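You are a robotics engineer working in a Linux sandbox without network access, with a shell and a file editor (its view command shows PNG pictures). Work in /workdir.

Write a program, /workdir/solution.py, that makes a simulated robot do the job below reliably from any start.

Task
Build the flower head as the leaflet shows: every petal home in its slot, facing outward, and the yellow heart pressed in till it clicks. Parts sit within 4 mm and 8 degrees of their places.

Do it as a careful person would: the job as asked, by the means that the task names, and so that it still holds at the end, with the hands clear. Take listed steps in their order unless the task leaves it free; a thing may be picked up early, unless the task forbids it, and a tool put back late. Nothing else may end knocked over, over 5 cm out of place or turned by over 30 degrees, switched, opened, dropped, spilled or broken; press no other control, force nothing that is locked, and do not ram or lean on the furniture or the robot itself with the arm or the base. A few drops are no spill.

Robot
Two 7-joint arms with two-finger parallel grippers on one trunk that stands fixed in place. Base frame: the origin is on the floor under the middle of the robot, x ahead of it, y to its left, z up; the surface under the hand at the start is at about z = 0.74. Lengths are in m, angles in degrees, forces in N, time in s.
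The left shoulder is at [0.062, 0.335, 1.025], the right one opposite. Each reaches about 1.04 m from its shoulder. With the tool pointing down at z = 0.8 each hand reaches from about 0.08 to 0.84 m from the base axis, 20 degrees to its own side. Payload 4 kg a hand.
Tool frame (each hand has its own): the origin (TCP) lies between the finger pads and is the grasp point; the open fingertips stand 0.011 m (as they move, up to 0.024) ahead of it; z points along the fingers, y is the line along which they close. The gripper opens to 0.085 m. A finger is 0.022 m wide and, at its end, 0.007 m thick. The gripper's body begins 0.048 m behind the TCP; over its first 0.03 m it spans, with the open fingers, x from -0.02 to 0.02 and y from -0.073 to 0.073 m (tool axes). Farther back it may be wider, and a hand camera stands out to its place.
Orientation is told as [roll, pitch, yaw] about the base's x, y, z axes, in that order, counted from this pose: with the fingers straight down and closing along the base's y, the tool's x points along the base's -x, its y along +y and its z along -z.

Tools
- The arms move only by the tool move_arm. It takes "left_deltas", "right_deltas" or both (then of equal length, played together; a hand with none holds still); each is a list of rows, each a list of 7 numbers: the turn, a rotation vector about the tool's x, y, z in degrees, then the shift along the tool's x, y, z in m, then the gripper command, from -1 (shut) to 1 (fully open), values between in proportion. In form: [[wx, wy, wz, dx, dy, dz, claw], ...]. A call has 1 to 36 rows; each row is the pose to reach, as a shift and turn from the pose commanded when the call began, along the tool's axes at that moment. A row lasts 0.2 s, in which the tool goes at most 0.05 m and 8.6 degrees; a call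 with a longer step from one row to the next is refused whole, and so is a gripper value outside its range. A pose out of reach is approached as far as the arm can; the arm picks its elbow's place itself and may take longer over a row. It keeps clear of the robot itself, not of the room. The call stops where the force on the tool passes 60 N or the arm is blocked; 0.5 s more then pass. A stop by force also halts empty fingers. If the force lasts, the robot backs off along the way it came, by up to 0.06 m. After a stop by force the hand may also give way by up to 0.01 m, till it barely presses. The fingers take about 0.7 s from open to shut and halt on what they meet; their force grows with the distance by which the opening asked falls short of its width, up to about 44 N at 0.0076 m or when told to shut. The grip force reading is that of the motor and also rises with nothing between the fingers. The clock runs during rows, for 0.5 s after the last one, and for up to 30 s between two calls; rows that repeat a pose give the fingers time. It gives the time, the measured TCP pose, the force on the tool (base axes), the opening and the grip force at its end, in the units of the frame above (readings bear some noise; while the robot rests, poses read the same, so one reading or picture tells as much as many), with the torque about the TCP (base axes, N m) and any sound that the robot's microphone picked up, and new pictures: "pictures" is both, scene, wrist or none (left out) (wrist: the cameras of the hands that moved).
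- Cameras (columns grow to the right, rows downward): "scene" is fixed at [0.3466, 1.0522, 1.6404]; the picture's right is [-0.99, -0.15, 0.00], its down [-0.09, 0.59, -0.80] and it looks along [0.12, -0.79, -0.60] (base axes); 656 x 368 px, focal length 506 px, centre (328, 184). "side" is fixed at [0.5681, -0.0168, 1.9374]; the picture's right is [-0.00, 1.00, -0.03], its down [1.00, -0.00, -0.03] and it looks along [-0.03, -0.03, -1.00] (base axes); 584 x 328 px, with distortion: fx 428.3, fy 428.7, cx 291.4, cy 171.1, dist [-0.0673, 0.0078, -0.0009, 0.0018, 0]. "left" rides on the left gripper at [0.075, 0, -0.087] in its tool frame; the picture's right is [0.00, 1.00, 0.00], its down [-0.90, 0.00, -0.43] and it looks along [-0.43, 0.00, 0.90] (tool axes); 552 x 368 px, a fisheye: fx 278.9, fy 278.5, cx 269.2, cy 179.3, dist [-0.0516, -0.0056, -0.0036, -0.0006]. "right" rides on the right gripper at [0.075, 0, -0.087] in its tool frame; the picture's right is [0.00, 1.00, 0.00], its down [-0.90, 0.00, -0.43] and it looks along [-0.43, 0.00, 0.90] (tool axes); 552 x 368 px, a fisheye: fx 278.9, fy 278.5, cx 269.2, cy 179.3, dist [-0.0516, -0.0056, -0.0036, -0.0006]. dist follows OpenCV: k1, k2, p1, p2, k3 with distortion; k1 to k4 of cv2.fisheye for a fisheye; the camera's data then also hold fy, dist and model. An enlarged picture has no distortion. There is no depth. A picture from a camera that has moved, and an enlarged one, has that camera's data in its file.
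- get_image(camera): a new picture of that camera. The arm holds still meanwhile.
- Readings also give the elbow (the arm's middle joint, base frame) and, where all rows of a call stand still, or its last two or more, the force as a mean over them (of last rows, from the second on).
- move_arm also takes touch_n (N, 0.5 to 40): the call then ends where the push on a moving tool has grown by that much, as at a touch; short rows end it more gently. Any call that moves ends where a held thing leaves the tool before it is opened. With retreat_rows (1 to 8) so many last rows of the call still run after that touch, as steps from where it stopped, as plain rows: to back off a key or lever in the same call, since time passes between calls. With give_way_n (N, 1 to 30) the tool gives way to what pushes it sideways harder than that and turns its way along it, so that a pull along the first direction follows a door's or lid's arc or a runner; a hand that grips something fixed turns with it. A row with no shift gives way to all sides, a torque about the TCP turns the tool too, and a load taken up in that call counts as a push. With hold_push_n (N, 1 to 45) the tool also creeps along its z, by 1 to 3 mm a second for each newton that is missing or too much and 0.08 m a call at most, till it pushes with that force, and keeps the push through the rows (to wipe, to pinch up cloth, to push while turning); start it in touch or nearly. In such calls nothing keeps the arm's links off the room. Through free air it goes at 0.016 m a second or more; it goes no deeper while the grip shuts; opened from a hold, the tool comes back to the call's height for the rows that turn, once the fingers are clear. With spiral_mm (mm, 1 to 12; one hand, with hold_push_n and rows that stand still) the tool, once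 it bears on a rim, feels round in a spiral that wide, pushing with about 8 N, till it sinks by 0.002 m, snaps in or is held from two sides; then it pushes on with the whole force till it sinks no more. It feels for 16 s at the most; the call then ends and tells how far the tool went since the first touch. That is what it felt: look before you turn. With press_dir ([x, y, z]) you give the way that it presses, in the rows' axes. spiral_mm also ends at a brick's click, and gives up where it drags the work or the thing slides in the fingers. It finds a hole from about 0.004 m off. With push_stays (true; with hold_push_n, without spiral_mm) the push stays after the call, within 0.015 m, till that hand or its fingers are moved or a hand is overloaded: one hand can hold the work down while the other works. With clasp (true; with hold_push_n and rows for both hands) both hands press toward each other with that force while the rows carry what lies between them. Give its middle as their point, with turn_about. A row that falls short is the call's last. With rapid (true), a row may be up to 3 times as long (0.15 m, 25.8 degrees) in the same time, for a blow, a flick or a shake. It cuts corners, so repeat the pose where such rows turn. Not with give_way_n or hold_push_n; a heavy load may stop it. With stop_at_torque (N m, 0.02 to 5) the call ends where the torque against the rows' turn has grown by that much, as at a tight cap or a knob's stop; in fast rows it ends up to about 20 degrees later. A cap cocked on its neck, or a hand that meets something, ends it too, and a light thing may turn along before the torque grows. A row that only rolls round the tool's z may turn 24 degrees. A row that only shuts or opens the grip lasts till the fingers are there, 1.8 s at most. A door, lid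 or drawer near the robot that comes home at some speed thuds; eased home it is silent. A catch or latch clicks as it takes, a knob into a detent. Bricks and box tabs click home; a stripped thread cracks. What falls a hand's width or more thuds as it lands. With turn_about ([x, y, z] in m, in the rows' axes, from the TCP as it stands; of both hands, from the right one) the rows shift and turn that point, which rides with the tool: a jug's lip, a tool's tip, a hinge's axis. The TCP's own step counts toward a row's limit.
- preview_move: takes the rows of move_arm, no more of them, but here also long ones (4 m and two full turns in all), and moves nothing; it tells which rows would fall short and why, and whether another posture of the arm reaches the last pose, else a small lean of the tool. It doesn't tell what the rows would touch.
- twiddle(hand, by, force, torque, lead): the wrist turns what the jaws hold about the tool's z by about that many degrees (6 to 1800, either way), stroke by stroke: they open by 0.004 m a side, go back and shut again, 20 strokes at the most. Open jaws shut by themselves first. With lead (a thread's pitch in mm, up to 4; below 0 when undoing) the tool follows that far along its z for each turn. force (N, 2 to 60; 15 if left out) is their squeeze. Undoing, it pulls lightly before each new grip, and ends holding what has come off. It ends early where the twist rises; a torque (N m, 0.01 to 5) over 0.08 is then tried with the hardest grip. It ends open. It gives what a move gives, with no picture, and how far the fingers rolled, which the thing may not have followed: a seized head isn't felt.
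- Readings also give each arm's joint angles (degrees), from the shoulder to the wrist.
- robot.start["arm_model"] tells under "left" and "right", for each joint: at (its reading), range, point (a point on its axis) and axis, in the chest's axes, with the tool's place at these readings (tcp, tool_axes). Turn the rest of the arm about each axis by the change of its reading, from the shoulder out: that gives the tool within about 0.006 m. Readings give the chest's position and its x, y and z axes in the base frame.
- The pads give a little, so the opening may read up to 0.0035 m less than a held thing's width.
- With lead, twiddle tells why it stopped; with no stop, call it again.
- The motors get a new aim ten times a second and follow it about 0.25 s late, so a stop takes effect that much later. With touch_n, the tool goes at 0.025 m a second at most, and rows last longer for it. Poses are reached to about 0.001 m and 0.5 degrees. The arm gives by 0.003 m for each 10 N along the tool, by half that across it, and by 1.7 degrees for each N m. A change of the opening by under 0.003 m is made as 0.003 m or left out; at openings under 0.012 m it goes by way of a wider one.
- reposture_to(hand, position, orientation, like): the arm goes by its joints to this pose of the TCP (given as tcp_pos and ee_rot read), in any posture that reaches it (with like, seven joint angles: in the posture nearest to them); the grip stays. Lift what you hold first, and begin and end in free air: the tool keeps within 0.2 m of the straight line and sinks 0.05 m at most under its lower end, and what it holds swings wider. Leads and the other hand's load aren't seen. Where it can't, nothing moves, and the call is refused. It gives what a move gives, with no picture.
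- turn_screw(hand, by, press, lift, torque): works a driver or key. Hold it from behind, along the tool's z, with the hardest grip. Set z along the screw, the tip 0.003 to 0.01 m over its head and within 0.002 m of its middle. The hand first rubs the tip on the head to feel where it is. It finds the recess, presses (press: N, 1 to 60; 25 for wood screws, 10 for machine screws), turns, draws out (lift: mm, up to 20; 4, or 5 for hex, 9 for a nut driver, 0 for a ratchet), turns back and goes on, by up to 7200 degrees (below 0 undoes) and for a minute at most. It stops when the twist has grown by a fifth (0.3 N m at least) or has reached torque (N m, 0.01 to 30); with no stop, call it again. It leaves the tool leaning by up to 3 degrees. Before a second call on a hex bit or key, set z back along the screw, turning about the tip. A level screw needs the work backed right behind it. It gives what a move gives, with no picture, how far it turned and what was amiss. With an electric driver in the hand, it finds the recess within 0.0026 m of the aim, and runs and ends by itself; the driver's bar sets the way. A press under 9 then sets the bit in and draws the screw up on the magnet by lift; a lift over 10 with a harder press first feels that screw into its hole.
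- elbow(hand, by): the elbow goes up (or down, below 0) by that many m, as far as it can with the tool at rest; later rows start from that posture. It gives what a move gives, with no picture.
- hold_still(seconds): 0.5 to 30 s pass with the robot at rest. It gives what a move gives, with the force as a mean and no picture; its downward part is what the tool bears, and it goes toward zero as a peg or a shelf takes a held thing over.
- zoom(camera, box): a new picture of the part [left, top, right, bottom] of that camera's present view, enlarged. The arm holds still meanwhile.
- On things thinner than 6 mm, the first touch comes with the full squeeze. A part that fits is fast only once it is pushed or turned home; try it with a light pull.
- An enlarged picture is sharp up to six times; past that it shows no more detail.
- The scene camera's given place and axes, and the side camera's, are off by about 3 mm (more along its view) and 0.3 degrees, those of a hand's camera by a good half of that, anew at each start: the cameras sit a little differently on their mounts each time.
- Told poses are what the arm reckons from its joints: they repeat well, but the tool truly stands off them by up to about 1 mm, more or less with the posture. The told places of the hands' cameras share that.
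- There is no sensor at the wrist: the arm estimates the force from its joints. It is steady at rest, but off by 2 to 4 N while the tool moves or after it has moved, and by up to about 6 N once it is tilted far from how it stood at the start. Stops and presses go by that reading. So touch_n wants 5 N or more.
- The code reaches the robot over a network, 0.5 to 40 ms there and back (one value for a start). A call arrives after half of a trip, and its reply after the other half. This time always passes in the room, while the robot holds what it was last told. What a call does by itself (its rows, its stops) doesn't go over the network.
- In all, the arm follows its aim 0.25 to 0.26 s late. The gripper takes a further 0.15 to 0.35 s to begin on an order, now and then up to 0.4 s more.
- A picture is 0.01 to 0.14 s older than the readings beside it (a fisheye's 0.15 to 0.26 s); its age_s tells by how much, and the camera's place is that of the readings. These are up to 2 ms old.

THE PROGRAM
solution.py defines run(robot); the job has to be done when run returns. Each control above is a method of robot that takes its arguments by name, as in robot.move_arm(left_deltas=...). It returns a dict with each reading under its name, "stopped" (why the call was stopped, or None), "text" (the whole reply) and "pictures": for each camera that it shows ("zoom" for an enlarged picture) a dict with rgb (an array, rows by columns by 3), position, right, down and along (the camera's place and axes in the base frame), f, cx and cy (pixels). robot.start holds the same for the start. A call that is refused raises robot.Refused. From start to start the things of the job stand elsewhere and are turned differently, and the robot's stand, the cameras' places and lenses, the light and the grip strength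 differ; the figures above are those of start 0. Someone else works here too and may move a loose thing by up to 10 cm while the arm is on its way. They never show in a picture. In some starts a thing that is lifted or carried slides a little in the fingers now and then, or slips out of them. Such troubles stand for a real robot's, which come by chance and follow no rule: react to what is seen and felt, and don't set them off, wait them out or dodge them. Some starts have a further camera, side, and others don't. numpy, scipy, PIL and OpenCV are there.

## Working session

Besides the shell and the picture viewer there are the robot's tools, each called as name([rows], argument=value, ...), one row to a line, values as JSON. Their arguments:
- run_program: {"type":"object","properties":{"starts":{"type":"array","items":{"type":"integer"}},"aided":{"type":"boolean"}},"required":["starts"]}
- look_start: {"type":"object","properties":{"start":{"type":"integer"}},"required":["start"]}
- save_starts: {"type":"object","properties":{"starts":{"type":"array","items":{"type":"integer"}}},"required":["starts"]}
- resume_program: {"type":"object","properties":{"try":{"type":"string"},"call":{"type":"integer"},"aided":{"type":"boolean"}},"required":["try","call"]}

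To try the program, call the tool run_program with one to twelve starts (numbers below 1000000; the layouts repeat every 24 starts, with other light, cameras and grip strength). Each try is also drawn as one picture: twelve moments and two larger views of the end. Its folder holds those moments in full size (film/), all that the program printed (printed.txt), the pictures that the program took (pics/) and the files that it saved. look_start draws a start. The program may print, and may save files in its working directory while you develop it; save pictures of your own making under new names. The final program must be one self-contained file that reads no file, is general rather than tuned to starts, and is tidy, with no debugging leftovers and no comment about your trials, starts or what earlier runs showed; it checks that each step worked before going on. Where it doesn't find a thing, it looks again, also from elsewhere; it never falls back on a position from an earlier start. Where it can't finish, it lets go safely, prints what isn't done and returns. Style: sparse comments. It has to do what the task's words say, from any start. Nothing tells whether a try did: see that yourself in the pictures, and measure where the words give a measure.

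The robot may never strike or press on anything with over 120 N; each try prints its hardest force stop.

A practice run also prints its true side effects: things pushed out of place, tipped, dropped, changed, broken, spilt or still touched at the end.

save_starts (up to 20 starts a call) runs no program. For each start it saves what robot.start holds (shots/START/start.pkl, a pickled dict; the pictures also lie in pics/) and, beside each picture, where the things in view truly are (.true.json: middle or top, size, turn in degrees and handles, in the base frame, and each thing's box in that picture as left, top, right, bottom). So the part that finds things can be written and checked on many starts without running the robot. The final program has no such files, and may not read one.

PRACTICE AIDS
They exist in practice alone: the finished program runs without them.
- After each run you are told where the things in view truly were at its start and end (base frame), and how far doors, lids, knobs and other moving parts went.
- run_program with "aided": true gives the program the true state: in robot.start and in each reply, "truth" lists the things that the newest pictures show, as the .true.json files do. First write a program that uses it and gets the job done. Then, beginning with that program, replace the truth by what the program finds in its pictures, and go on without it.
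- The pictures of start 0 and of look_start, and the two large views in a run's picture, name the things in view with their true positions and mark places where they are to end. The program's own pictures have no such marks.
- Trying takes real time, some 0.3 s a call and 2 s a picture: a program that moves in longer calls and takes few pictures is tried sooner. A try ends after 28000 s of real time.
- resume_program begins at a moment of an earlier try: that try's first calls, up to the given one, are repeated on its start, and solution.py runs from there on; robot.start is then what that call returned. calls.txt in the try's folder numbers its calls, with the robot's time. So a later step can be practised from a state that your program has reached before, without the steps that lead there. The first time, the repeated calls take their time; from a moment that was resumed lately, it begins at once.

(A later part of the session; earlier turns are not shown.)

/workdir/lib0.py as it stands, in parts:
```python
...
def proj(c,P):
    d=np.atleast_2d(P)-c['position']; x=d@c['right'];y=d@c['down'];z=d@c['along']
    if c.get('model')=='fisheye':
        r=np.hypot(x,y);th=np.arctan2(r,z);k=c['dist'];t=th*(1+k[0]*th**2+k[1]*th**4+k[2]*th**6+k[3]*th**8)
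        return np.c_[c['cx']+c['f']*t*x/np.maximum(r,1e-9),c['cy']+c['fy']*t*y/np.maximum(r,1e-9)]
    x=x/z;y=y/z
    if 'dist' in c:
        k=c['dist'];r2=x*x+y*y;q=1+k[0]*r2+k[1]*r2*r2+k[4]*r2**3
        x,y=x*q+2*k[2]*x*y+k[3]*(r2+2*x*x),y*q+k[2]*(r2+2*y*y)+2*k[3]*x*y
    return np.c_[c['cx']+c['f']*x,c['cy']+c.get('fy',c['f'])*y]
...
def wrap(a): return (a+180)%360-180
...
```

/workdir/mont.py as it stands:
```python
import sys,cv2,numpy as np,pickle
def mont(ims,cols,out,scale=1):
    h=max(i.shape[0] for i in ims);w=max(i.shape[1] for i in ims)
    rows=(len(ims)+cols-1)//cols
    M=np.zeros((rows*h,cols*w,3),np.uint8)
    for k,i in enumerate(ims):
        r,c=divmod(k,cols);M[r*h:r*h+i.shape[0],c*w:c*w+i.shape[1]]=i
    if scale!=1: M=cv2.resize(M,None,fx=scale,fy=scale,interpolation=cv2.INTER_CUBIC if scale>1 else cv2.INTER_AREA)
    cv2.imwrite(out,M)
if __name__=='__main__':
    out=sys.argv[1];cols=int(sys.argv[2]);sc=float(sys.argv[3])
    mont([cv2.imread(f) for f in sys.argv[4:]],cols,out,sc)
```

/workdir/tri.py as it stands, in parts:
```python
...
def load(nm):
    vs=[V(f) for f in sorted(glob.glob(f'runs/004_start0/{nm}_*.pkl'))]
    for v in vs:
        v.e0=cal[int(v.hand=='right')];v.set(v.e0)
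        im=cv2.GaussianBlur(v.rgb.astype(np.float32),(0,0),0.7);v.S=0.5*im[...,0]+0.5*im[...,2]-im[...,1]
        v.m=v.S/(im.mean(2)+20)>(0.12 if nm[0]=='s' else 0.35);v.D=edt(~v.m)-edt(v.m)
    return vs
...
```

View /workdir/v/a.png

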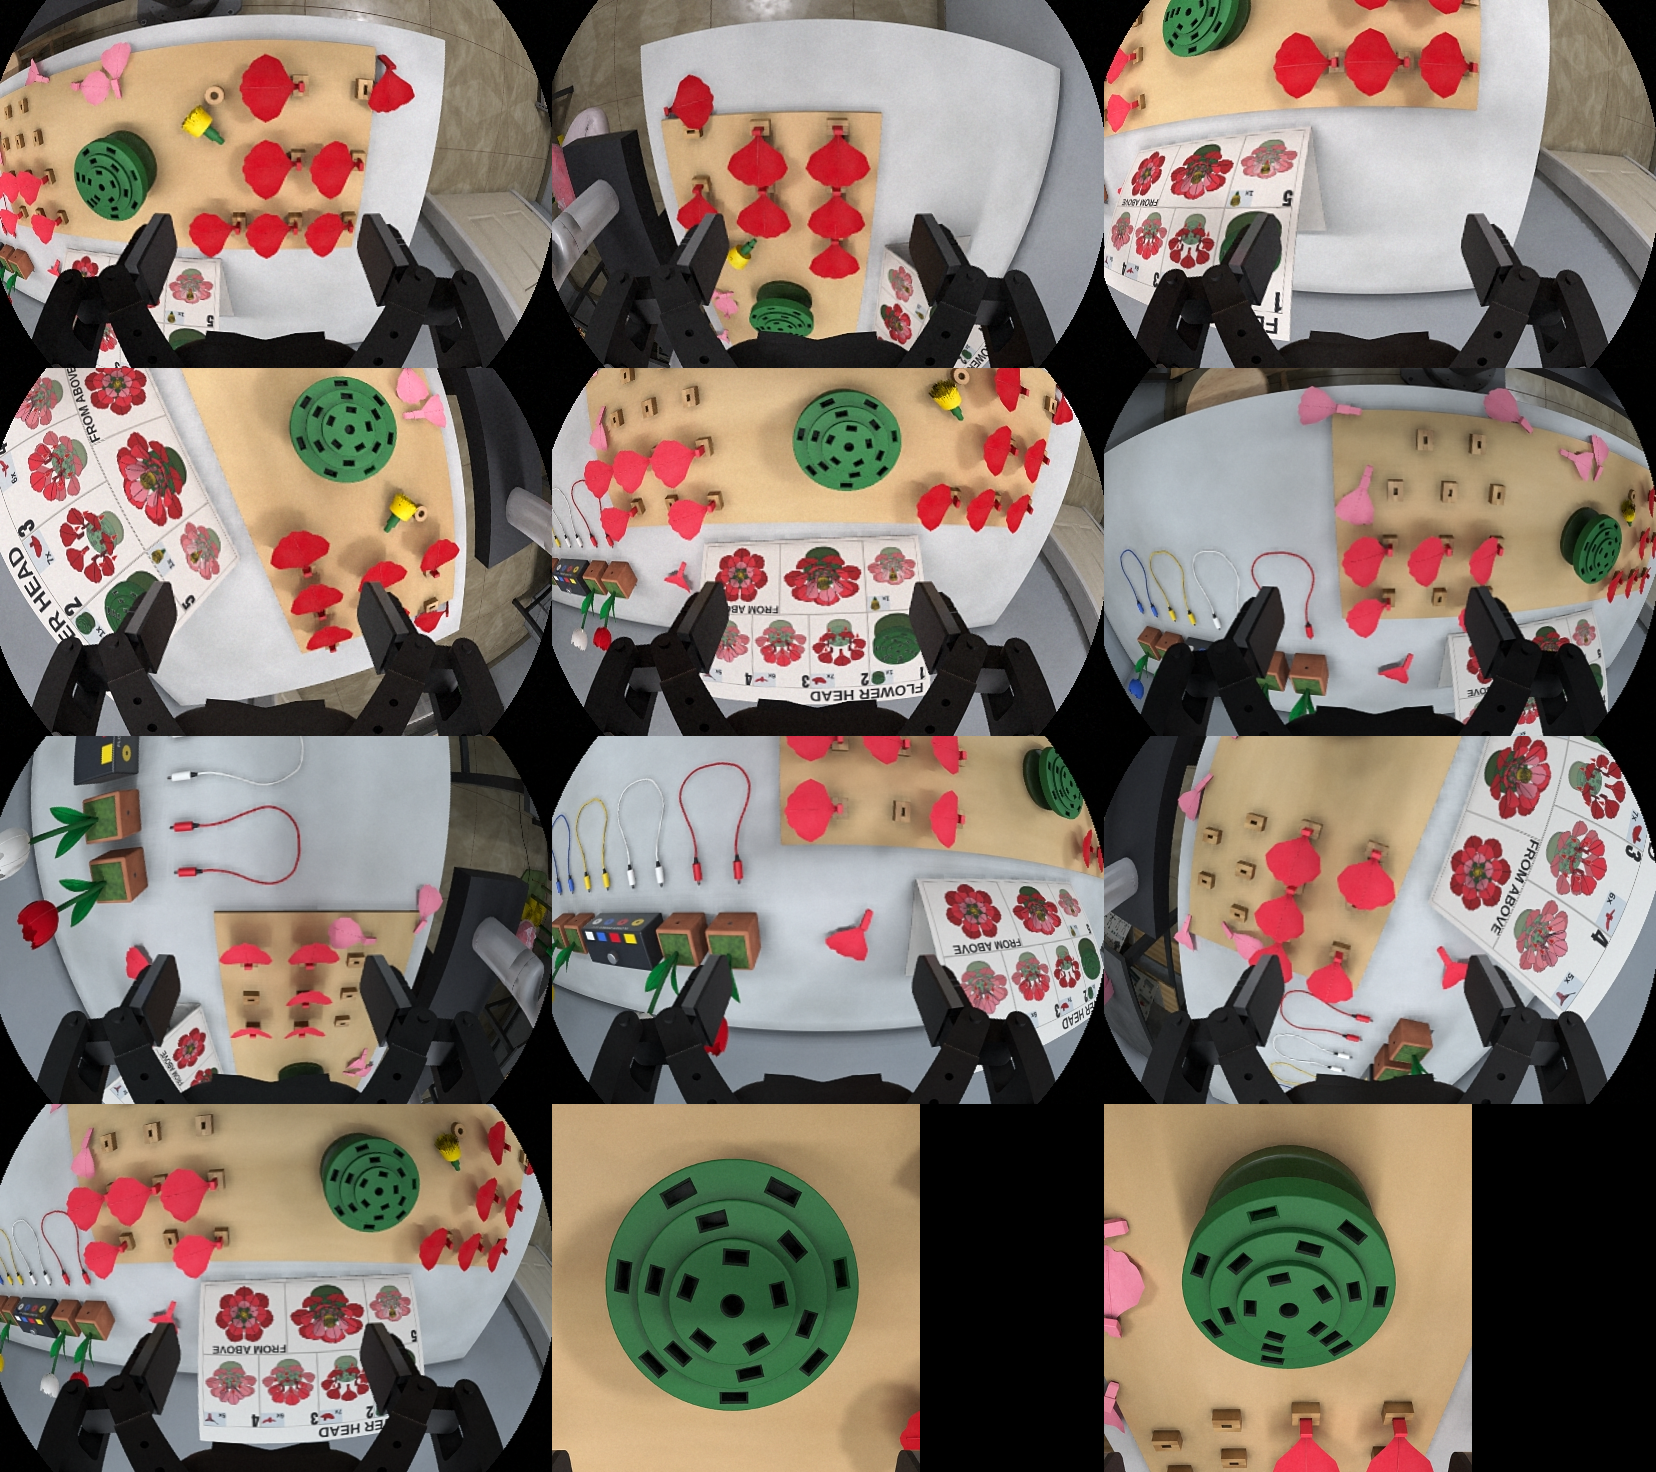

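```bash
mkdir -p /workdir/src && cd /workdir && python3 - <<'EOF'
import pickle,numpy as np,textwrap
out=[]
for n in ('big','med','sm'):
    m=pickle.load(open(f'model_{n}.pkl','rb'));s=' '.join(','.join(map(str,r)) for r in np.round(m['B']*10).astype(int))
    out.append('    """'+'\n    '.join(textwrap.wrap(s,92))+'""",')
open('src/a_shapes.py','w').write('''"""Builds the flower head: large, medium and small petals into the hub, then the heart."""
from dataclasses import dataclass
from functools import cached_property
from itertools import product

import cv2
import numpy as np
from numpy.linalg import inv, norm
from scipy.ndimage import distance_transform_edt, gaussian_filter1d, uniform_filter
from scipy.spatial import cKDTree
from scipy.spatial.transform import Rotation

MM = 0.001
UP = np.array([0.0, 0.0, 1.0])
TABLE_Z, BOARD_Z = 0.74, 0.749
HUB, LARGE, MEDIUM, SMALL, HEART = -1, 0, 1, 2, 3
NAMES = ("large petal", "medium petal", "small petal", "heart")

# Per kind of part: number of seats, their radius, height over the hub's foot and first bearing.
RINGS = ((7, 0.058, 0.0755, 0), (6, 0.041, 0.0815, 30), (5, 0.024, 0.0875, 0), (1, 0, 0.0875, 0))

# A petal's origin is its shoulder; z runs up the block, x toward the blade. In tenths of a mm.
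BLADE_OUTLINES = (
'''+'\n'.join(out)+'''
)
BLADE_RIBS = ("30,0,60 210,0,162 397,0,245 593,0,300 800,0,315",
              "30,0,110 173,0,250 324,0,368 486,0,469 662,0,545",
              "30,0,90 117,0,232 216,0,387 326,0,533 448,0,668")
LYING_PITCH = (31, 47, 64, 80.6)


# ---------------------------------------------------------------- geometry

def shift(x=0.0, y=0.0, z=0.0):
    pose = np.eye(4)
    pose[:3, 3] = x, y, z
    return pose


def turn(axes, *degrees):
    pose = np.eye(4)
    pose[:3, :3] = Rotation.from_euler(axes, [degrees], degrees=True).as_matrix()[0]
    return pose


def apply(pose, points):
    return np.asarray(points) @ pose[:3, :3].T + pose[:3, 3]


def moved(pose, offset, twist=(0, 0, 0)):
    """The pose shifted, and turned about its own origin, along the base's axes."""
    out = pose.copy()
    out[:3, 3] += offset
    out[:3, :3] = Rotation.from_rotvec(twist).as_matrix() @ pose[:3, :3]
    return out


def difference(start, end):
    """Shift and rotation vector from one pose to another, along the base's axes."""
    twist = Rotation.from_matrix(end[:3, :3] @ start[:3, :3].T).as_rotvec()
    return np.r_[end[:3, 3] - start[:3, 3], twist]


def apart(a, b):
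    delta = difference(a, b)
    return norm(delta[:3]), np.degrees(norm(delta[3:]))


def unit(vectors):
    return vectors / np.maximum(norm(vectors, axis=-1, keepdims=True), 1e-12)


def grid(*axes):
    return np.stack(np.meshgrid(*axes, indexing="ij"), -1)


def thin(points, cell):
    keys = np.round(points / cell).astype(np.int64) @ [1, 1 << 16, 1 << 32]
    return points[np.unique(keys, return_index=True)[1]]


def skin(mesh, spacing):
    """Points spread over a surface that is given as rows of vertices."""
    for axis in (0, 1):
        mesh = np.moveaxis(mesh, axis, 0)
        strips = [np.linspace(a, b, int(norm(b - a, axis=1).max() / spacing) + 2)
                  for a, b in zip(mesh, mesh[1:])]
        mesh = np.moveaxis(np.concatenate(strips), 0, axis)
    return thin(mesh.reshape(-1, 3), spacing)


def circle(radius, z, count=24):
    angle = np.arange(count) * 2 * np.pi / count
    return np.c_[radius * np.cos(angle), radius * np.sin(angle), np.full(count, z)]


def rectangle(half_x, half_y, z):
    return np.array([[1, 1, 1], [-1, 1, 1], [-1, -1, 1], [1, -1, 1]]) * [half_x, half_y, z]


def seat(kind, index):
    count, radius, height, bearing = RINGS[kind]
    return turn("z", bearing + 360 * index / count) @ shift(radius, 0, height)


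class Shape:
    """Convex cells for drawing, edges for fitting and a point cloud for clearance checks."""

    def __init__(self, kind, spacing=2.5 * MM):
        self.kind, self.spacing = kind, spacing
        self.cells = []
        self.edges = np.zeros((0, 5, 3))  # two ends, two face normals, the way into the body
        self.edge_colours = np.zeros(0, str)
        self.cloud = np.zeros((0, 3))

    def add_edges(self, colour, *columns):
        rows = np.stack(np.broadcast_arrays(*columns), -2).reshape(-1, 5, 3)
        self.edges = np.concatenate([self.edges, rows])
        self.edge_colours = np.r_[self.edge_colours, [colour] * len(rows)]

    def add_solid(self, rings, colour, sharp=True):
        rings = np.array(rings) * MM
        ahead = np.roll(rings, -1, 1)
        self.cells.append((colour, rings.reshape(-1, 3)))
        closed = np.concatenate([rings[:1] * [0, 0, 1], rings, rings[-1:] * [0, 0, 1]])
        closed = np.concatenate([closed, closed[:, :1]], 1)
        self.cloud = np.r_[self.cloud, skin(closed, self.spacing)]
        if sharp:
            sides = unit(np.cross(ahead[:-1] - rings[:-1], rings[1:] - rings[:-1]))
            cap = np.broadcast_to(UP, rings[:1].shape)
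            below, above = np.concatenate([-cap, sides]), np.concatenate([sides, cap])
            behind = np.roll(sides, 1, 1)
            self.add_edges(colour, rings, ahead, below, above, -below - above)
            self.add_edges(colour, rings[:-1], rings[1:], sides, behind, -sides - behind)

    def add_opening(self, place, outline):
        outline = apply(place, outline * MM)
        ahead = np.roll(outline, -1, 0)
        self.add_edges("green", outline, ahead, UP, -UP, np.cross(ahead - outline, UP))


def table_of(text):
    return np.array([row.split(",") for row in text.split()], float) * 0.1 * MM


def petal_shape(kind):
    shape = Shape(kind)
    half = 7 - kind
    shape.add_solid([rectangle(3.1, 6.4, 0), rectangle(3.1, 6.4, 19.9)], "petal")
    shape.add_solid([rectangle(1.3, half - 1.3, -16), rectangle(2.5, half, -13),
                     rectangle(2.5, half, 0)], "petal")
    outline, rib = table_of(BLADE_OUTLINES[kind]), table_of(BLADE_RIBS[kind])
    outline = np.r_[[rib[0] - [0, 3 * MM, 0]], outline, [rib[0] + [0, 3 * MM, 0]]]
    axis = unit(rib[-1] - rib[0])
    spine = np.stack([np.interp(outline @ axis, rib @ axis, column) for column in rib.T], 1)
    halfway = spine + (outline - spine) * [0.33, 0.5, 0.33]
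    mesh = np.stack([spine, halfway, outline])
    for row, i in product(range(2), range(len(outline) - 1)):
        shape.cells.append(("petal", mesh[row:row + 2, i:i + 2].reshape(4, 3)))
    rim, inward = outline[1:-1], (halfway - outline)[1:-1]
    shape.add_edges("petal", rim[:-1], rim[1:], UP, -UP, inward[:-1] + inward[1:])
    blade = skin(mesh, shape.spacing)
    shape.cloud = np.r_[shape.cloud, blade]
    shape.middle = blade.mean(0)
    inside = thin(shape.cloud[shape.cloud[:, 2] > 0], 9 * MM)
    around = rim + 5 * MM * unit(rim - shape.middle)
    shape.probes = [("petal", inside, 1.0), ("petal", thin(around[4:-4], 6 * MM), -0.7)]
    return shape


def heart_shape():
    """The origin is the shoulder between pin and neck; z runs toward the head."""
    shape = Shape(HEART)
    shape.add_solid([circle(4.2, -13.8), circle(4.9, -11.8), circle(4.9, 0)], "green")
    shape.add_solid([circle(7.9, 0), circle(7.9, 22)], "green")
    stem = thin(shape.cloud, 6 * MM)
    shape.add_solid([circle(18, 22), circle(19.3, 34)], "yellow")
    shape.add_solid([circle(19.3, 33), circle(20.5, 42), circle(21, 51)], "yellow", sharp=False)
    shape.middle = np.array([0, 0, 35 * MM])
    head = np.concatenate([circle(12, z, 8) for z in (25, 35, 45)]) * MM
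    shape.probes = [("yellow", head, 0.6), ("green", stem * [0.5, 0.5, 1], 0.4)]
    return shape


def hub_shape():
    shape = Shape(HUB, 4 * MM)
    for radius, low, high in ((67, 0, 75.5), (49, 75.5, 81.5), (32, 81.5, 87.5)):
        shape.add_solid([circle(radius, low), circle(radius, high)], "green", sharp=False)
    for kind in (LARGE, MEDIUM, SMALL):
        for index in range(RINGS[kind][0]):
            shape.add_opening(seat(kind, index), rectangle(3.8, 8.3 - kind, 0))
    shape.add_opening(seat(HEART, 0), circle(6.15, 0, 12))
    shape.middle = np.array([0, 0, RINGS[MEDIUM][2]])
    return shape


SHAPES = [petal_shape(LARGE), petal_shape(MEDIUM), petal_shape(SMALL), heart_shape(), hub_shape()]


@dataclass(eq=False)
class Thing:
    kind: int
    pose: np.ndarray
    sunk: bool = False  # its tang or pin is hidden in a slot

    @property
    def shape(self):
        return SHAPES[self.kind]

    @property
    def middle(self):
        return apply(self.pose, self.shape.middle)

    @property
    def cloud(self):
        return apply(self.pose, self.shape.cloud)


def gripper_boxes(opening):
    """Centres, half sizes and axes of boxes round the gripper, in the tool frame."""
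    pad = opening / MM / 2
    lean = np.arcsin((pad - 5.7) / 57.5)
    joint = np.array([pad + 7.5, 57.5 * np.cos(lean) - 77.5])
    tip, crank = joint[1] + 44.5, np.radians(40.1) - lean
    knuckle = np.array([30.6 + 31.5 * np.cos(crank) + 3.7 * np.sin(crank),
                        -83.5 + 31.5 * np.sin(crank) - 3.7 * np.cos(crank)])
    bars = [((pad + 3.75, tip), (pad + 3.75, tip - 38), 3.75, 11),
            ((pad + 7, tip - 19), (pad + 7, joint[1] - 6), 6.5, 8),
            (joint + [0, 5], (13.2, -77.5), 6, 19.5), (joint + [0, -1], joint + [23, -7], 7, 13.5),
            (joint + [18, -2], knuckle, 6, 13.5), (knuckle + [5, 0], (30.6, -83.5), 7, 13)]
    boxes = []
    for (a, b, thick, wide), side in product(bars, (1, -1)):
        a, b = np.multiply(a, [side, 1]), np.multiply(b, [side, 1])
        y, z = unit(b - a)
        boxes.append((np.r_[0, (a + b) / 2], (wide, thick, norm(b - a) / 2),
                      [[1, 0, 0], [0, z, y], [0, -y, z]]))
    level = np.eye(3)
    boxes += [((0, 0, -80), (30, 42, 15), level), ((0, 0, -120), (38, 38, 25), level),
              ((81.4, 0, -100.5), (16, 16, 15), turn("y", -25.4)[:3, :3]),
              ((55, 0, -112), (20, 8, 5), level), ((-45, 0, -102), (12, 16, 14), level),
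              ((12, 0, -160), (58, 46, 15), level), ((0, 0, -250), (46, 46, 105), level)]
    centres, halves, axes = (np.array(column, float) for column in zip(*boxes))
    return centres * MM, halves * MM, axes


def box_points(opening, steps):
    centres, halves, axes = gripper_boxes(opening)
    lattice = grid(*[np.linspace(-1, 1, steps)] * 3).reshape(-1, 3)
    return centres[:, None] + (lattice * halves[:, None]) @ axes.transpose(0, 2, 1)


''')
EOF
cat > src/b_vision.py <<'EOF'
# ---------------------------------------------------------------- pictures

class View:
    """A picture with its camera, its colour maps and the robot's own parts that it shows."""

    def __init__(self, picture, mount, grippers=(), links=()):
        self.picture, self.mount = picture, mount
        self.grippers, self.links = grippers, links
        self.size = picture["rgb"].shape[:2]
        self.focal = np.array([picture["f"], picture.get("fy", picture["f"])])
        self.centre = np.array([picture["cx"], picture["cy"]]) - 0.5
        self.fisheye = picture.get("model") == "fisheye"
        self.told = shift(*picture["position"])
        u, _, vt = np.linalg.svd(np.c_[picture["right"], picture["down"], picture["along"]])
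        self.told[:3, :3] = u @ vt
        self.drawn = {}

    @property
    def camera(self):
        return self.told @ self.mount

    @property
    def eye(self):
        return self.camera[:3, 3]

    def project(self, points):
        camera = self.camera
        local = (points - camera[:3, 3]) @ camera[:3, :3]
        flat, depth = local[..., :2], local[..., 2:]
        if not self.fisheye:
            return np.clip(flat / np.maximum(depth, 1e-4) * self.focal + self.centre, -9e3, 9e3)
        radius = np.maximum(norm(flat, axis=-1, keepdims=True), 1e-9)
        angle = np.arctan2(radius, depth)
        bend = np.polyval([*self.picture["dist"][::-1], 1], np.minimum(angle, 1.2) ** 2)
        return flat * (angle * bend / radius) * self.focal + self.centre

    def scale(self, point):
        """Pixels to the metre at that point."""
        return self.focal[0] / norm(point - self.eye)

    def sees(self, point):
        return bool(sample(self.clear, self.project(point)))

    @cached_property
    def colours(self):
        red, green, blue = cv2.split(self.picture["rgb"].astype(np.float32))
        return {"petal": (red + blue) / 2 - green, "pale": (green + blue) / 2,
                "green": green - (red + blue) / 2, "yellow": 0.55 * green - blue}

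    @cached_property
    def masks(self):
        smooth = cv2.GaussianBlur(self.picture["rgb"].astype(np.float32), (0, 0), 0.7)
        red, green, blue = cv2.split(smooth + 8)
        warm, cool = np.log(red / green), np.log(blue / green)
        masks = {"petal": (warm + 0.8 * cool > 0.22) & (warm > 0.15) & (red > 60),
                 "green": (warm < -0.3) & (cool < -0.15) & (green > 40),
                 "yellow": (cool < -0.85) & (np.abs(warm - 0.08) < 0.25) & (green > 70),
                 "wood": (np.abs(warm - 0.22) < 0.17) & (np.abs(cool + 0.42) < 0.27) & (red > 90),
                 "grey": (np.abs(warm) < 0.16) & (np.abs(cool) < 0.2) & (green > 75),
                 "dark": smooth.max(2) < 50}
        return {name: mask.astype(np.uint8) for name, mask in masks.items()}

    @cached_property
    def clear(self):
        """Where the picture shows the room and not the robot or the lens's border."""
        hidden = np.zeros(self.size, np.uint8)
        camera = self.camera
        for tool, opening in self.grippers:
            for box in apply(tool, box_points(opening, 3)):
                box = box[(box - camera[:3, 3]) @ camera[:3, 2] > 12 * MM]
                if len(box) > 2:
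                    fill(hidden, self.project(box))
        for point in self.links:
            if (point - camera[:3, 3]) @ camera[:3, 2] > 0.03:
                fill(hidden, self.project(point + circle(0.05, 0, 8) @ camera[:3, :3].T))
        if self.fisheye:
            pixels = grid(*map(np.arange, self.size))[..., ::-1]
            hidden[norm((pixels - self.centre) / self.focal, axis=2) > 0.96] = 1
        return 1 - cv2.dilate(hidden, np.ones((7, 7)), borderValue=1)

    def draw(self, thing, colour=None):
        """The mask of the thing, or of its cells of one colour."""
        key = thing.kind, thing.sunk, colour, thing.pose.tobytes()
        if key not in self.drawn:
            if len(self.drawn) > 60:
                self.drawn.clear()
            cells = [cell for shade, cell in thing.shape.cells if colour in (None, shade)
                     and not (thing.sunk and cell[:, 2].max() <= 0)]
            pixels = self.project(apply(thing.pose, np.concatenate(cells)))
            mask, first = np.zeros(self.size, np.uint8), 0
            if (pixels.max(0) > 0).all() and (pixels.min(0) < self.size[::-1]).all():
                for cell in cells:
                    fill(mask, pixels[first:first + len(cell)])
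                    first += len(cell)
            self.drawn[key] = mask
        return self.drawn[key]

    def cover(self, things):
        mask = np.zeros(self.size, np.uint8)
        for thing in things:
            mask |= self.draw(thing)
        return mask


def fill(mask, pixels):
    cv2.fillConvexPoly(mask, cv2.convexHull((pixels * 16).astype(np.int32)), 1, shift=4)


def sample(image, pixels):
    column, row = np.moveaxis(np.rint(pixels).astype(int), -1, 0)
    inside = (row >= 0) & (row < image.shape[0]) & (column >= 0) & (column < image.shape[1])
    return image[row * inside, column * inside] * inside


def grow(mask, pixels):
    return cv2.dilate(mask, np.ones((2 * int(pixels) + 1,) * 2, np.uint8))


def find_edges(image, pixels, normals, reach):
    """How far along each normal the image falls most steeply; nan where it doesn't."""
    steps = np.arange(-reach - 3, reach + 3.01, 0.5)
    lines = (pixels[:, None] + steps[:, None] * normals[:, None]).astype(np.float32)
    values = cv2.remap(image, lines, None, cv2.INTER_LINEAR, borderMode=cv2.BORDER_REPLICATE)
    slope = -2 * gaussian_filter1d(values, 2, axis=1, order=1)
    before, here, after = slope[:, 5:-7], slope[:, 6:-6], slope[:, 7:-5]
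    steps = steps[6:-6]
    merit = here * (here >= before) * (here > after) * np.exp(-0.7 * (steps / (reach + 1)) ** 2)
    best = np.arange(len(pixels)), merit.argmax(1)
    bend = np.minimum(before[best] - 2 * here[best] + after[best], -1e-6)
    offset = steps[best[1]] + np.clip(0.25 * (before[best] - after[best]) / bend, -0.5, 0.5)
    return np.where((merit[best] > 0) & (here[best] > 3), offset, np.nan)


class Sight:
    """What one view can tell about one thing among others."""

    def __init__(self, view, thing, others):
        self.view = view
        self.scale = view.scale(thing.middle)
        low = thing.middle[2] < BOARD_Z + 0.06
        front = [o for o in others if o.kind >= thing.kind or (o.kind == HUB and low)]
        back = [o for o in others if HUB < o.kind < thing.kind < HEART]
        self.free = view.clear & (1 - grow(view.cover(front), 1 + self.scale * MM))
        self.behind = view.cover(back)

    def edges(self, thing, reach):
        """Outline points, their pixel gain for a shift, and the offset of the edge seen there."""
        view, shape, axes = self.view, thing.shape, thing.pose[:3, :3]
        a, b, face, other_face, inward = shape.edges.transpose(1, 0, 2)
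        toward = apply(inv(thing.pose), view.eye) - a
        outline = (toward * face).sum(1) * (toward * other_face).sum(1) <= 0
        if thing.sunk:
            outline &= np.minimum(a[:, 2], b[:, 2]) >= 0
        counts = np.clip(norm(b - a, axis=1) / max(3 / self.scale, 1.5 * MM), 1, 12).astype(int)
        counts *= outline
        which = np.repeat(np.arange(len(a)), counts)
        share = (np.arange(len(which)) - (np.cumsum(counts) - counts)[which] + 0.5) / counts[which]
        points = apply(thing.pose, a[which] + share[:, None] * (b - a)[which])
        pixels = view.project(points)
        gains = (view.project(points[:, None] + 1e-5 * np.eye(3)) - pixels[:, None]) / 1e-5
        along = unit(np.einsum("ni,nij->nj", (b - a)[which] @ axes.T, gains))
        normals = along[:, ::-1] * [1, -1]
        gains = np.einsum("nij,nj->ni", gains, normals)
        sign = -np.sign((gains * (inward[which] @ axes.T)).sum(1))[:, None]
        normals, gains = normals * sign, gains * sign
        outside = pixels + normals * (2 + 0.4 * MM * self.scale)
        keep = sample(self.free, outside) & sample(self.free, pixels - 2 * normals) > 0
        if thing.kind != HUB:
            keep &= sample(view.draw(thing), outside) == 0
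        colours = np.where(sample(self.behind, outside), "pale", shape.edge_colours[which])
        offsets = np.full(len(points), np.nan)
        for colour in set(colours[keep]):
            chosen = keep & (colours == colour)
            offsets[chosen] = find_edges(view.colours[colour], pixels[chosen], normals[chosen],
                                         int(np.clip(reach * self.scale, 2, 45)))
        return points[keep], gains[keep], offsets[keep]


@dataclass
class Match:
    support: float  # share of the outline that lies on an edge in the pictures
    count: int
    spread: np.ndarray  # covariance of shift and turn


def fit(thing, views, others, leeway, reaches, axes=np.eye(3), calibrate=False):
    """Moves the thing till its outline lies on the edges in the views.

    leeway: how far it may be off along and about the axes (mm, degrees). reaches: the search
    width of each round (mm). With calibrate the cameras' mounts are corrected too."""
    sights = [Sight(view, thing, others) for view in views]
    mounts = list({id(view.mount): view.mount for view in views}.values()) if calibrate else []
    first_view = 6 + 6 * len(mounts)
    sigma = np.r_[np.multiply(leeway[:3], MM), np.radians(leeway[3:]),
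                  np.tile([2 * MM] * 3 + [0.003] * 3, len(mounts)), [0.4 * MM] * 3 * len(views)]
    whiten = np.diag(1 / sigma)
    whiten[:6, :6] = whiten[:6, :6] @ np.kron(np.eye(2), axes.T)
    prior, start = whiten.T @ whiten, thing.pose
    for reach in np.multiply(reaches, MM):
        rows, offsets, blurs = [], [], []
        for n, sight in enumerate(sights):
            points, gains, offset = sight.edges(thing, reach)
            row = np.zeros((len(points), len(sigma)))
            row[:, :6] = np.c_[gains, np.cross(points - thing.pose[:3, 3], gains)]
            row[:, first_view + 3 * n:first_view + 3 * n + 3] = gains
            for m, mount in enumerate(mounts):
                if mount is sight.view.mount:
                    camera = sight.view.camera
                    lever = np.cross(points - camera[:3, 3], gains)
                    row[:, 6 + 6 * m:12 + 6 * m] = -np.c_[gains @ camera[:3, :3],
                                                          lever @ camera[:3, :3]]
            rows.append(row)
            offsets.append(offset)
            blurs.append(np.full(len(points), 0.45 + 0.25 * MM * sight.scale))
        rows, offsets, blurs = map(np.concatenate, (rows, offsets, blurs))
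        count, found = len(offsets), ~np.isnan(offsets)
        rows, offsets = rows[found] / blurs[found, None], offsets[found] / blurs[found]
        drift = np.zeros(len(sigma))
        drift[:first_view] = np.concatenate([difference(start, thing.pose)]
                                            + [difference(np.eye(4), m) for m in mounts])
        step = np.zeros(len(sigma))
        for slack in (4, 2, 1, 1):
            misses = offsets - rows @ step
            weights = 0.5 / (1 + (misses / max(1, slack * reach / (5 * MM))) ** 2)
            normal = rows.T @ (rows * weights[:, None]) + prior
            step = np.linalg.solve(normal, rows.T @ (weights * offsets) - prior @ drift)
        thing.pose = moved(thing.pose, step[:3], step[3:6])
        for m, mount in enumerate(mounts):
            mount[:] = mount @ moved(np.eye(4), *np.split(step[6 + 6 * m:12 + 6 * m], 2))
    hits = np.sum(np.abs(offsets - rows @ step) < 1.3)
    return Match(hits / max(count, 12), count, inv(normal)[:6, :6])


def filled(thing, views, others):
    """The share of the thing's visible area that has its colour."""
    right = total = 0.0
    for view in views:
        free = Sight(view, thing, others).free
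        weight = 1 / view.scale(thing.middle) ** 2
        for colour in {shade for shade, _ in thing.shape.cells}:
            area = cv2.erode(view.draw(thing, colour), np.ones((3, 3))) & free
            shown = view.masks[colour] if thing.kind < HEART else (
                view.masks["green"] | view.masks["yellow"])
            right += weight * cv2.countNonZero(area & shown)
            total += weight * cv2.countNonZero(area)
    return right / max(total, 1e-4)


EOF
cat > dev.py <<'EOF'
import os
os.environ['OMP_NUM_THREADS']=os.environ['OPENBLAS_NUM_THREADS']='1'
import glob,pickle,time,sys,types
import numpy as np,cv2
from mont import mont
np.set_printoptions(precision=3,suppress=True,linewidth=170)
src=''.join(open(f).read() for f in sorted(glob.glob('/workdir/src/*.py')))
open('/workdir/core.py','w').write(src)
from core import *
import core
DOWNP=turn('y',180)
def toolpose(r,h): return shift(*r[h+'_tcp_pos'])@turn('xyz',*r[h+'_ee_rot'])@DOWNP
CAM=shift(0.075,0,-0.087);CAM[:3,:3]=np.array([[0,1,0],[-0.9032,0,-0.4293],[-0.4293,0,0.9032]]).T
def load_survey(path):
    S=pickle.load(open(path,'rb'));mounts={'left':np.eye(4),'right':np.eye(4)};V={}
    for n,r in S[1:]:
        h=n.split('_')[1];v=View(list(r['pictures'].values())[0],mounts[h]);v.grippers=[(v.told@inv(CAM),0.085)];V[n]=v
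    return S[0][1],V,mounts
def overlay(v,things,scale=1,clear=True):
    im=cv2.resize(v.picture['rgb'][...,::-1],None,fx=scale,fy=scale,interpolation=cv2.INTER_CUBIC)
    for t in things:
        for e in t.shape.edges:
            u=(v.project(apply(t.pose,e[:2]))+.5)*scale-.5
            if np.abs(u).max()<3000: cv2.line(im,tuple(map(int,u[0]*16)),tuple(map(int,u[1]*16)),[(255,255,0),(255,0,0),(0,0,0),(255,0,255),(0,255,255),(0,255,255)][t.kind],1,cv2.LINE_AA,4)
    if clear:
        c,_=cv2.findContours(cv2.resize(v.clear,None,fx=scale,fy=scale),cv2.RETR_LIST,cv2.CHAIN_APPROX_NONE);cv2.drawContours(im,c,-1,(0,160,255),1)
    return im
EOF
cat > t1.py <<'EOF'
from dev import *
for s in range(3):
    st,V,mounts=load_survey(f'runs/008_start{s}/survey.pkl')
    t=[t for t in st['truth'] if 'hub' in t['name']][0]
    hub=Thing(HUB,shift(*t['centre'][:2],BOARD_Z)@turn('z',t['yaw']-90))
    vs=[v for v in V.values() if v.sees(hub.middle)]
    t0=time.time();m=fit(hub,vs,[],(10,10,.3,.1,.1,5),(4,3,2,1,1),calibrate=True)
    print(s,len(vs),round(time.time()-t0,2),m.support,m.count,hub.pose[:3,3]*1000,t['centre'],[difference(np.eye(4),m)*([1000]*3+[57.3]*3) for m in mounts.values()])
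    pickle.dump((hub,mounts),open(f'v/cal{s}.pkl','wb'))
ims=[]
for n in ('survey_left_0','survey_right_1','survey_left_4'):
    v=V[n];ims.append(overlay(v,[hub]));m=np.zeros(v.size+(3,),np.uint8)+np.uint8([255,0,0])
    for k,c in dict(grey=(160,160,160),wood=(80,150,200),petal=(0,0,255),green=(0,255,0),yellow=(0,255,255),dark=(0,0,0)).items(): m[v.masks[k]>0]=c
    ims.append(m)
mont(ims[::2]+ims[1::2],3,'v/a.png')
EOF
python3 t1.py
```

```text
0 15 0.2 0.9347826086956522 5382 [573.904 -50.036 748.941] [0.575, -0.05, 0.792] [array([-0.903,  1.187, -0.251, -0.08 , -0.05 ,  0.004]), array([ 0.671,  0.422, -0.656,  0.048,  0.071, -0.065])]
1 14 0.14 0.7057057057057057 5328 [467.973  85.327 749.086] [0.468, 0.085, 0.792] [array([ 1.497,  2.644, -0.017,  0.033, -0.08 ,  0.096]), array([ 0.095, -0.497,  0.61 ,  0.076, -0.26 , -0.033])]
2 13 0.12 0.873144399460189 5187 [402.576  77.183 749.087] [0.402, 0.077, 0.792] [array([ 0.544,  0.332,  1.353,  0.192, -0.057,  0.034]), array([ 0.4  , -1.964, -0.781,  0.022, -0.149, -0.06 ])]
```

View /workdir/v/a.png

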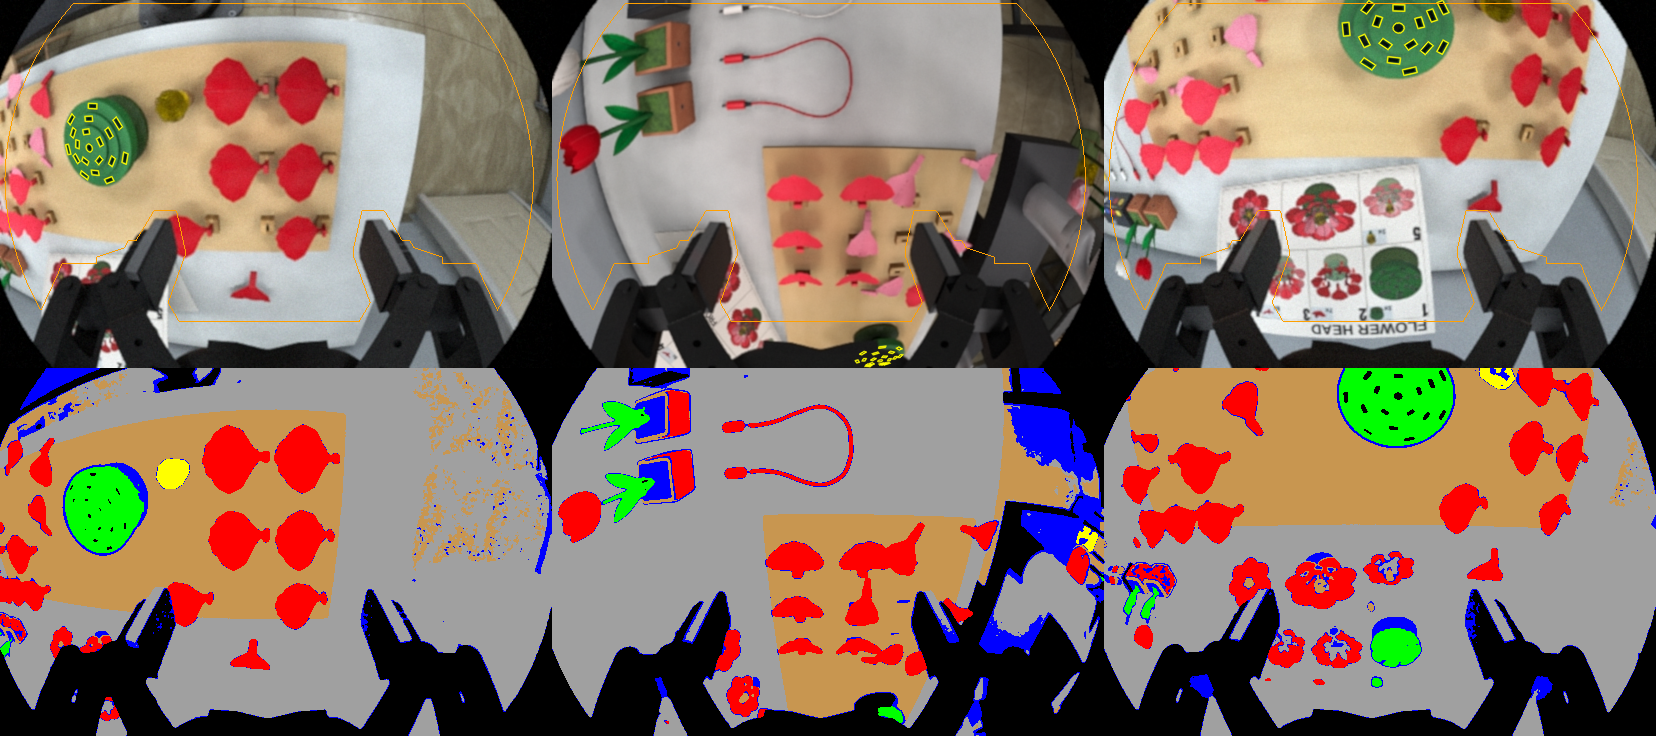

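```bash
cd /workdir && cat > t2.py <<'EOF'
from dev import *
from scipy.optimize import minimize
def warp(v,P,img=None):
    u=v.project(P).astype(np.float32);im=cv2.remap(v.picture['rgb'] if img is None else img,u,None,cv2.INTER_LINEAR);return im,sample(v.clear,u)>0
def load(s):
    st,V,mounts=load_survey(f'runs/008_start{s}/survey.pkl');hub,m=pickle.load(open(f'v/cal{s}.pkl','rb'))
    for h in m: mounts[h][:]=m[h]
    return st,V,hub
ims=[]
for s,x0,y0 in((1,.68,0.05),(2,.69,0.05)):
    st,V,hub=load(s);vs=[v for n,v in V.items() if n[-1] in '234' and n[0]=='s']
    def plane(x,uu,vv):
        T=shift(x[0],y0,.74)@turn('z',x[1])@turn('y',x[2]);g=grid(vv,uu);return apply(T,np.stack([0*g[...,0],g[...,1],g[...,0]],-1))
    def cost(x,bl):
        P=plane(x,np.arange(-.13,.13,.003),np.arange(.02,.22,.003));L=[warp(v,P) for v in vs];c=[]
        L=[(cv2.GaussianBlur(a[...,1].astype(np.float32),(0,0),bl),b) for a,b in L]
        for i in range(len(L)):
            for j in range(i):
                ok=L[i][1]&L[j][1]
                if ok.sum()>600: c.append(np.corrcoef(L[i][0][ok],L[j][0][ok])[0,1])
        return -np.mean(c)
    best=min(((cost([a,b,c],2),a,b,c) for a in np.arange(.62,.76,.02) for b in(-15,-7,0,7,15) for c in (15,25,35)))
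    x=np.array(best[1:])
    for bl in(2,.7): x=minimize(cost,x,args=(bl,),method='Nelder-Mead',options=dict(initial_simplex=x+np.r_[[[0,0,0]],np.diag([.01,3,3])],xatol=.01,fatol=1e-4)).x
    print(s,x,cost(x,.7))
    P=plane(x,np.arange(.3,-.3,-.001),np.arange(.36,-.04,-.001));L=[warp(v,P) for v in vs]
    A=np.array([np.where(b[...,None],a,np.nan) for a,b in L]);im=np.nan_to_num(np.nanmedian(A,0)).astype(np.uint8)[...,::-1].copy()
    for k in range(0,600,50): cv2.line(im,(k,0),(k,400),(255,0,0),1);cv2.putText(im,str(300-k),(k+2,12),0,.4,(255,0,0))
    for k in range(10,400,50): cv2.line(im,(0,k),(600,k),(255,0,0),1);cv2.putText(im,str(360-k),(2,k+12),0,.4,(255,0,0))
    ims.append(cv2.resize(im,None,fx=1.5,fy=1.5))
mont(ims,2,'v/a.png')
st,V,hub=load(1);ims=[]
for z in(.749,.7655):
    g=grid(np.arange(.22,.72,.001),np.arange(-.5,.6,.001));P=np.dstack([g,np.full(g.shape[:2],z)]);best=np.zeros(P.shape[:2]);im=np.zeros(P.shape,np.uint8)
    for n,v in V.items():
        a,b=warp(v,P);d=unit(v.eye-P)[...,2]*b;im[d>best]=a[d>best];best=np.maximum(best,d)
    im=cv2.resize(im[...,::-1],None,fx=1.5,fy=1.5)
    for k in range(0,1100,100): cv2.line(im,(int(k*1.5),0),(int(k*1.5),750),(255,0,0),1);cv2.putText(im,str(k-500),(int(k*1.5)+2,12),0,.4,(255,0,0))
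    for k in range(80,500,100): cv2.line(im,(0,int(k*1.5)),(1650,int(k*1.5)),(255,0,0),1);cv2.putText(im,str(220+k),(2,int(k*1.5)+12),0,.4,(255,0,0))
    ims.append(im)
mont(ims[1:],1,'v/b.png')
EOF
python3 t2.py 2>&1 | grep -v -i warn
```

```text
  A=np.array([np.where(b[...,None],a,np.nan) for a,b in L]);im=np.nan_to_num(np.nanmedian(A,0)).astype(np.uint8)[...,::-1].copy()
1 [ 0.676  2.978 29.773] -0.983150175911085
2 [ 0.664  8.727 29.774] -0.9656943717343792
```

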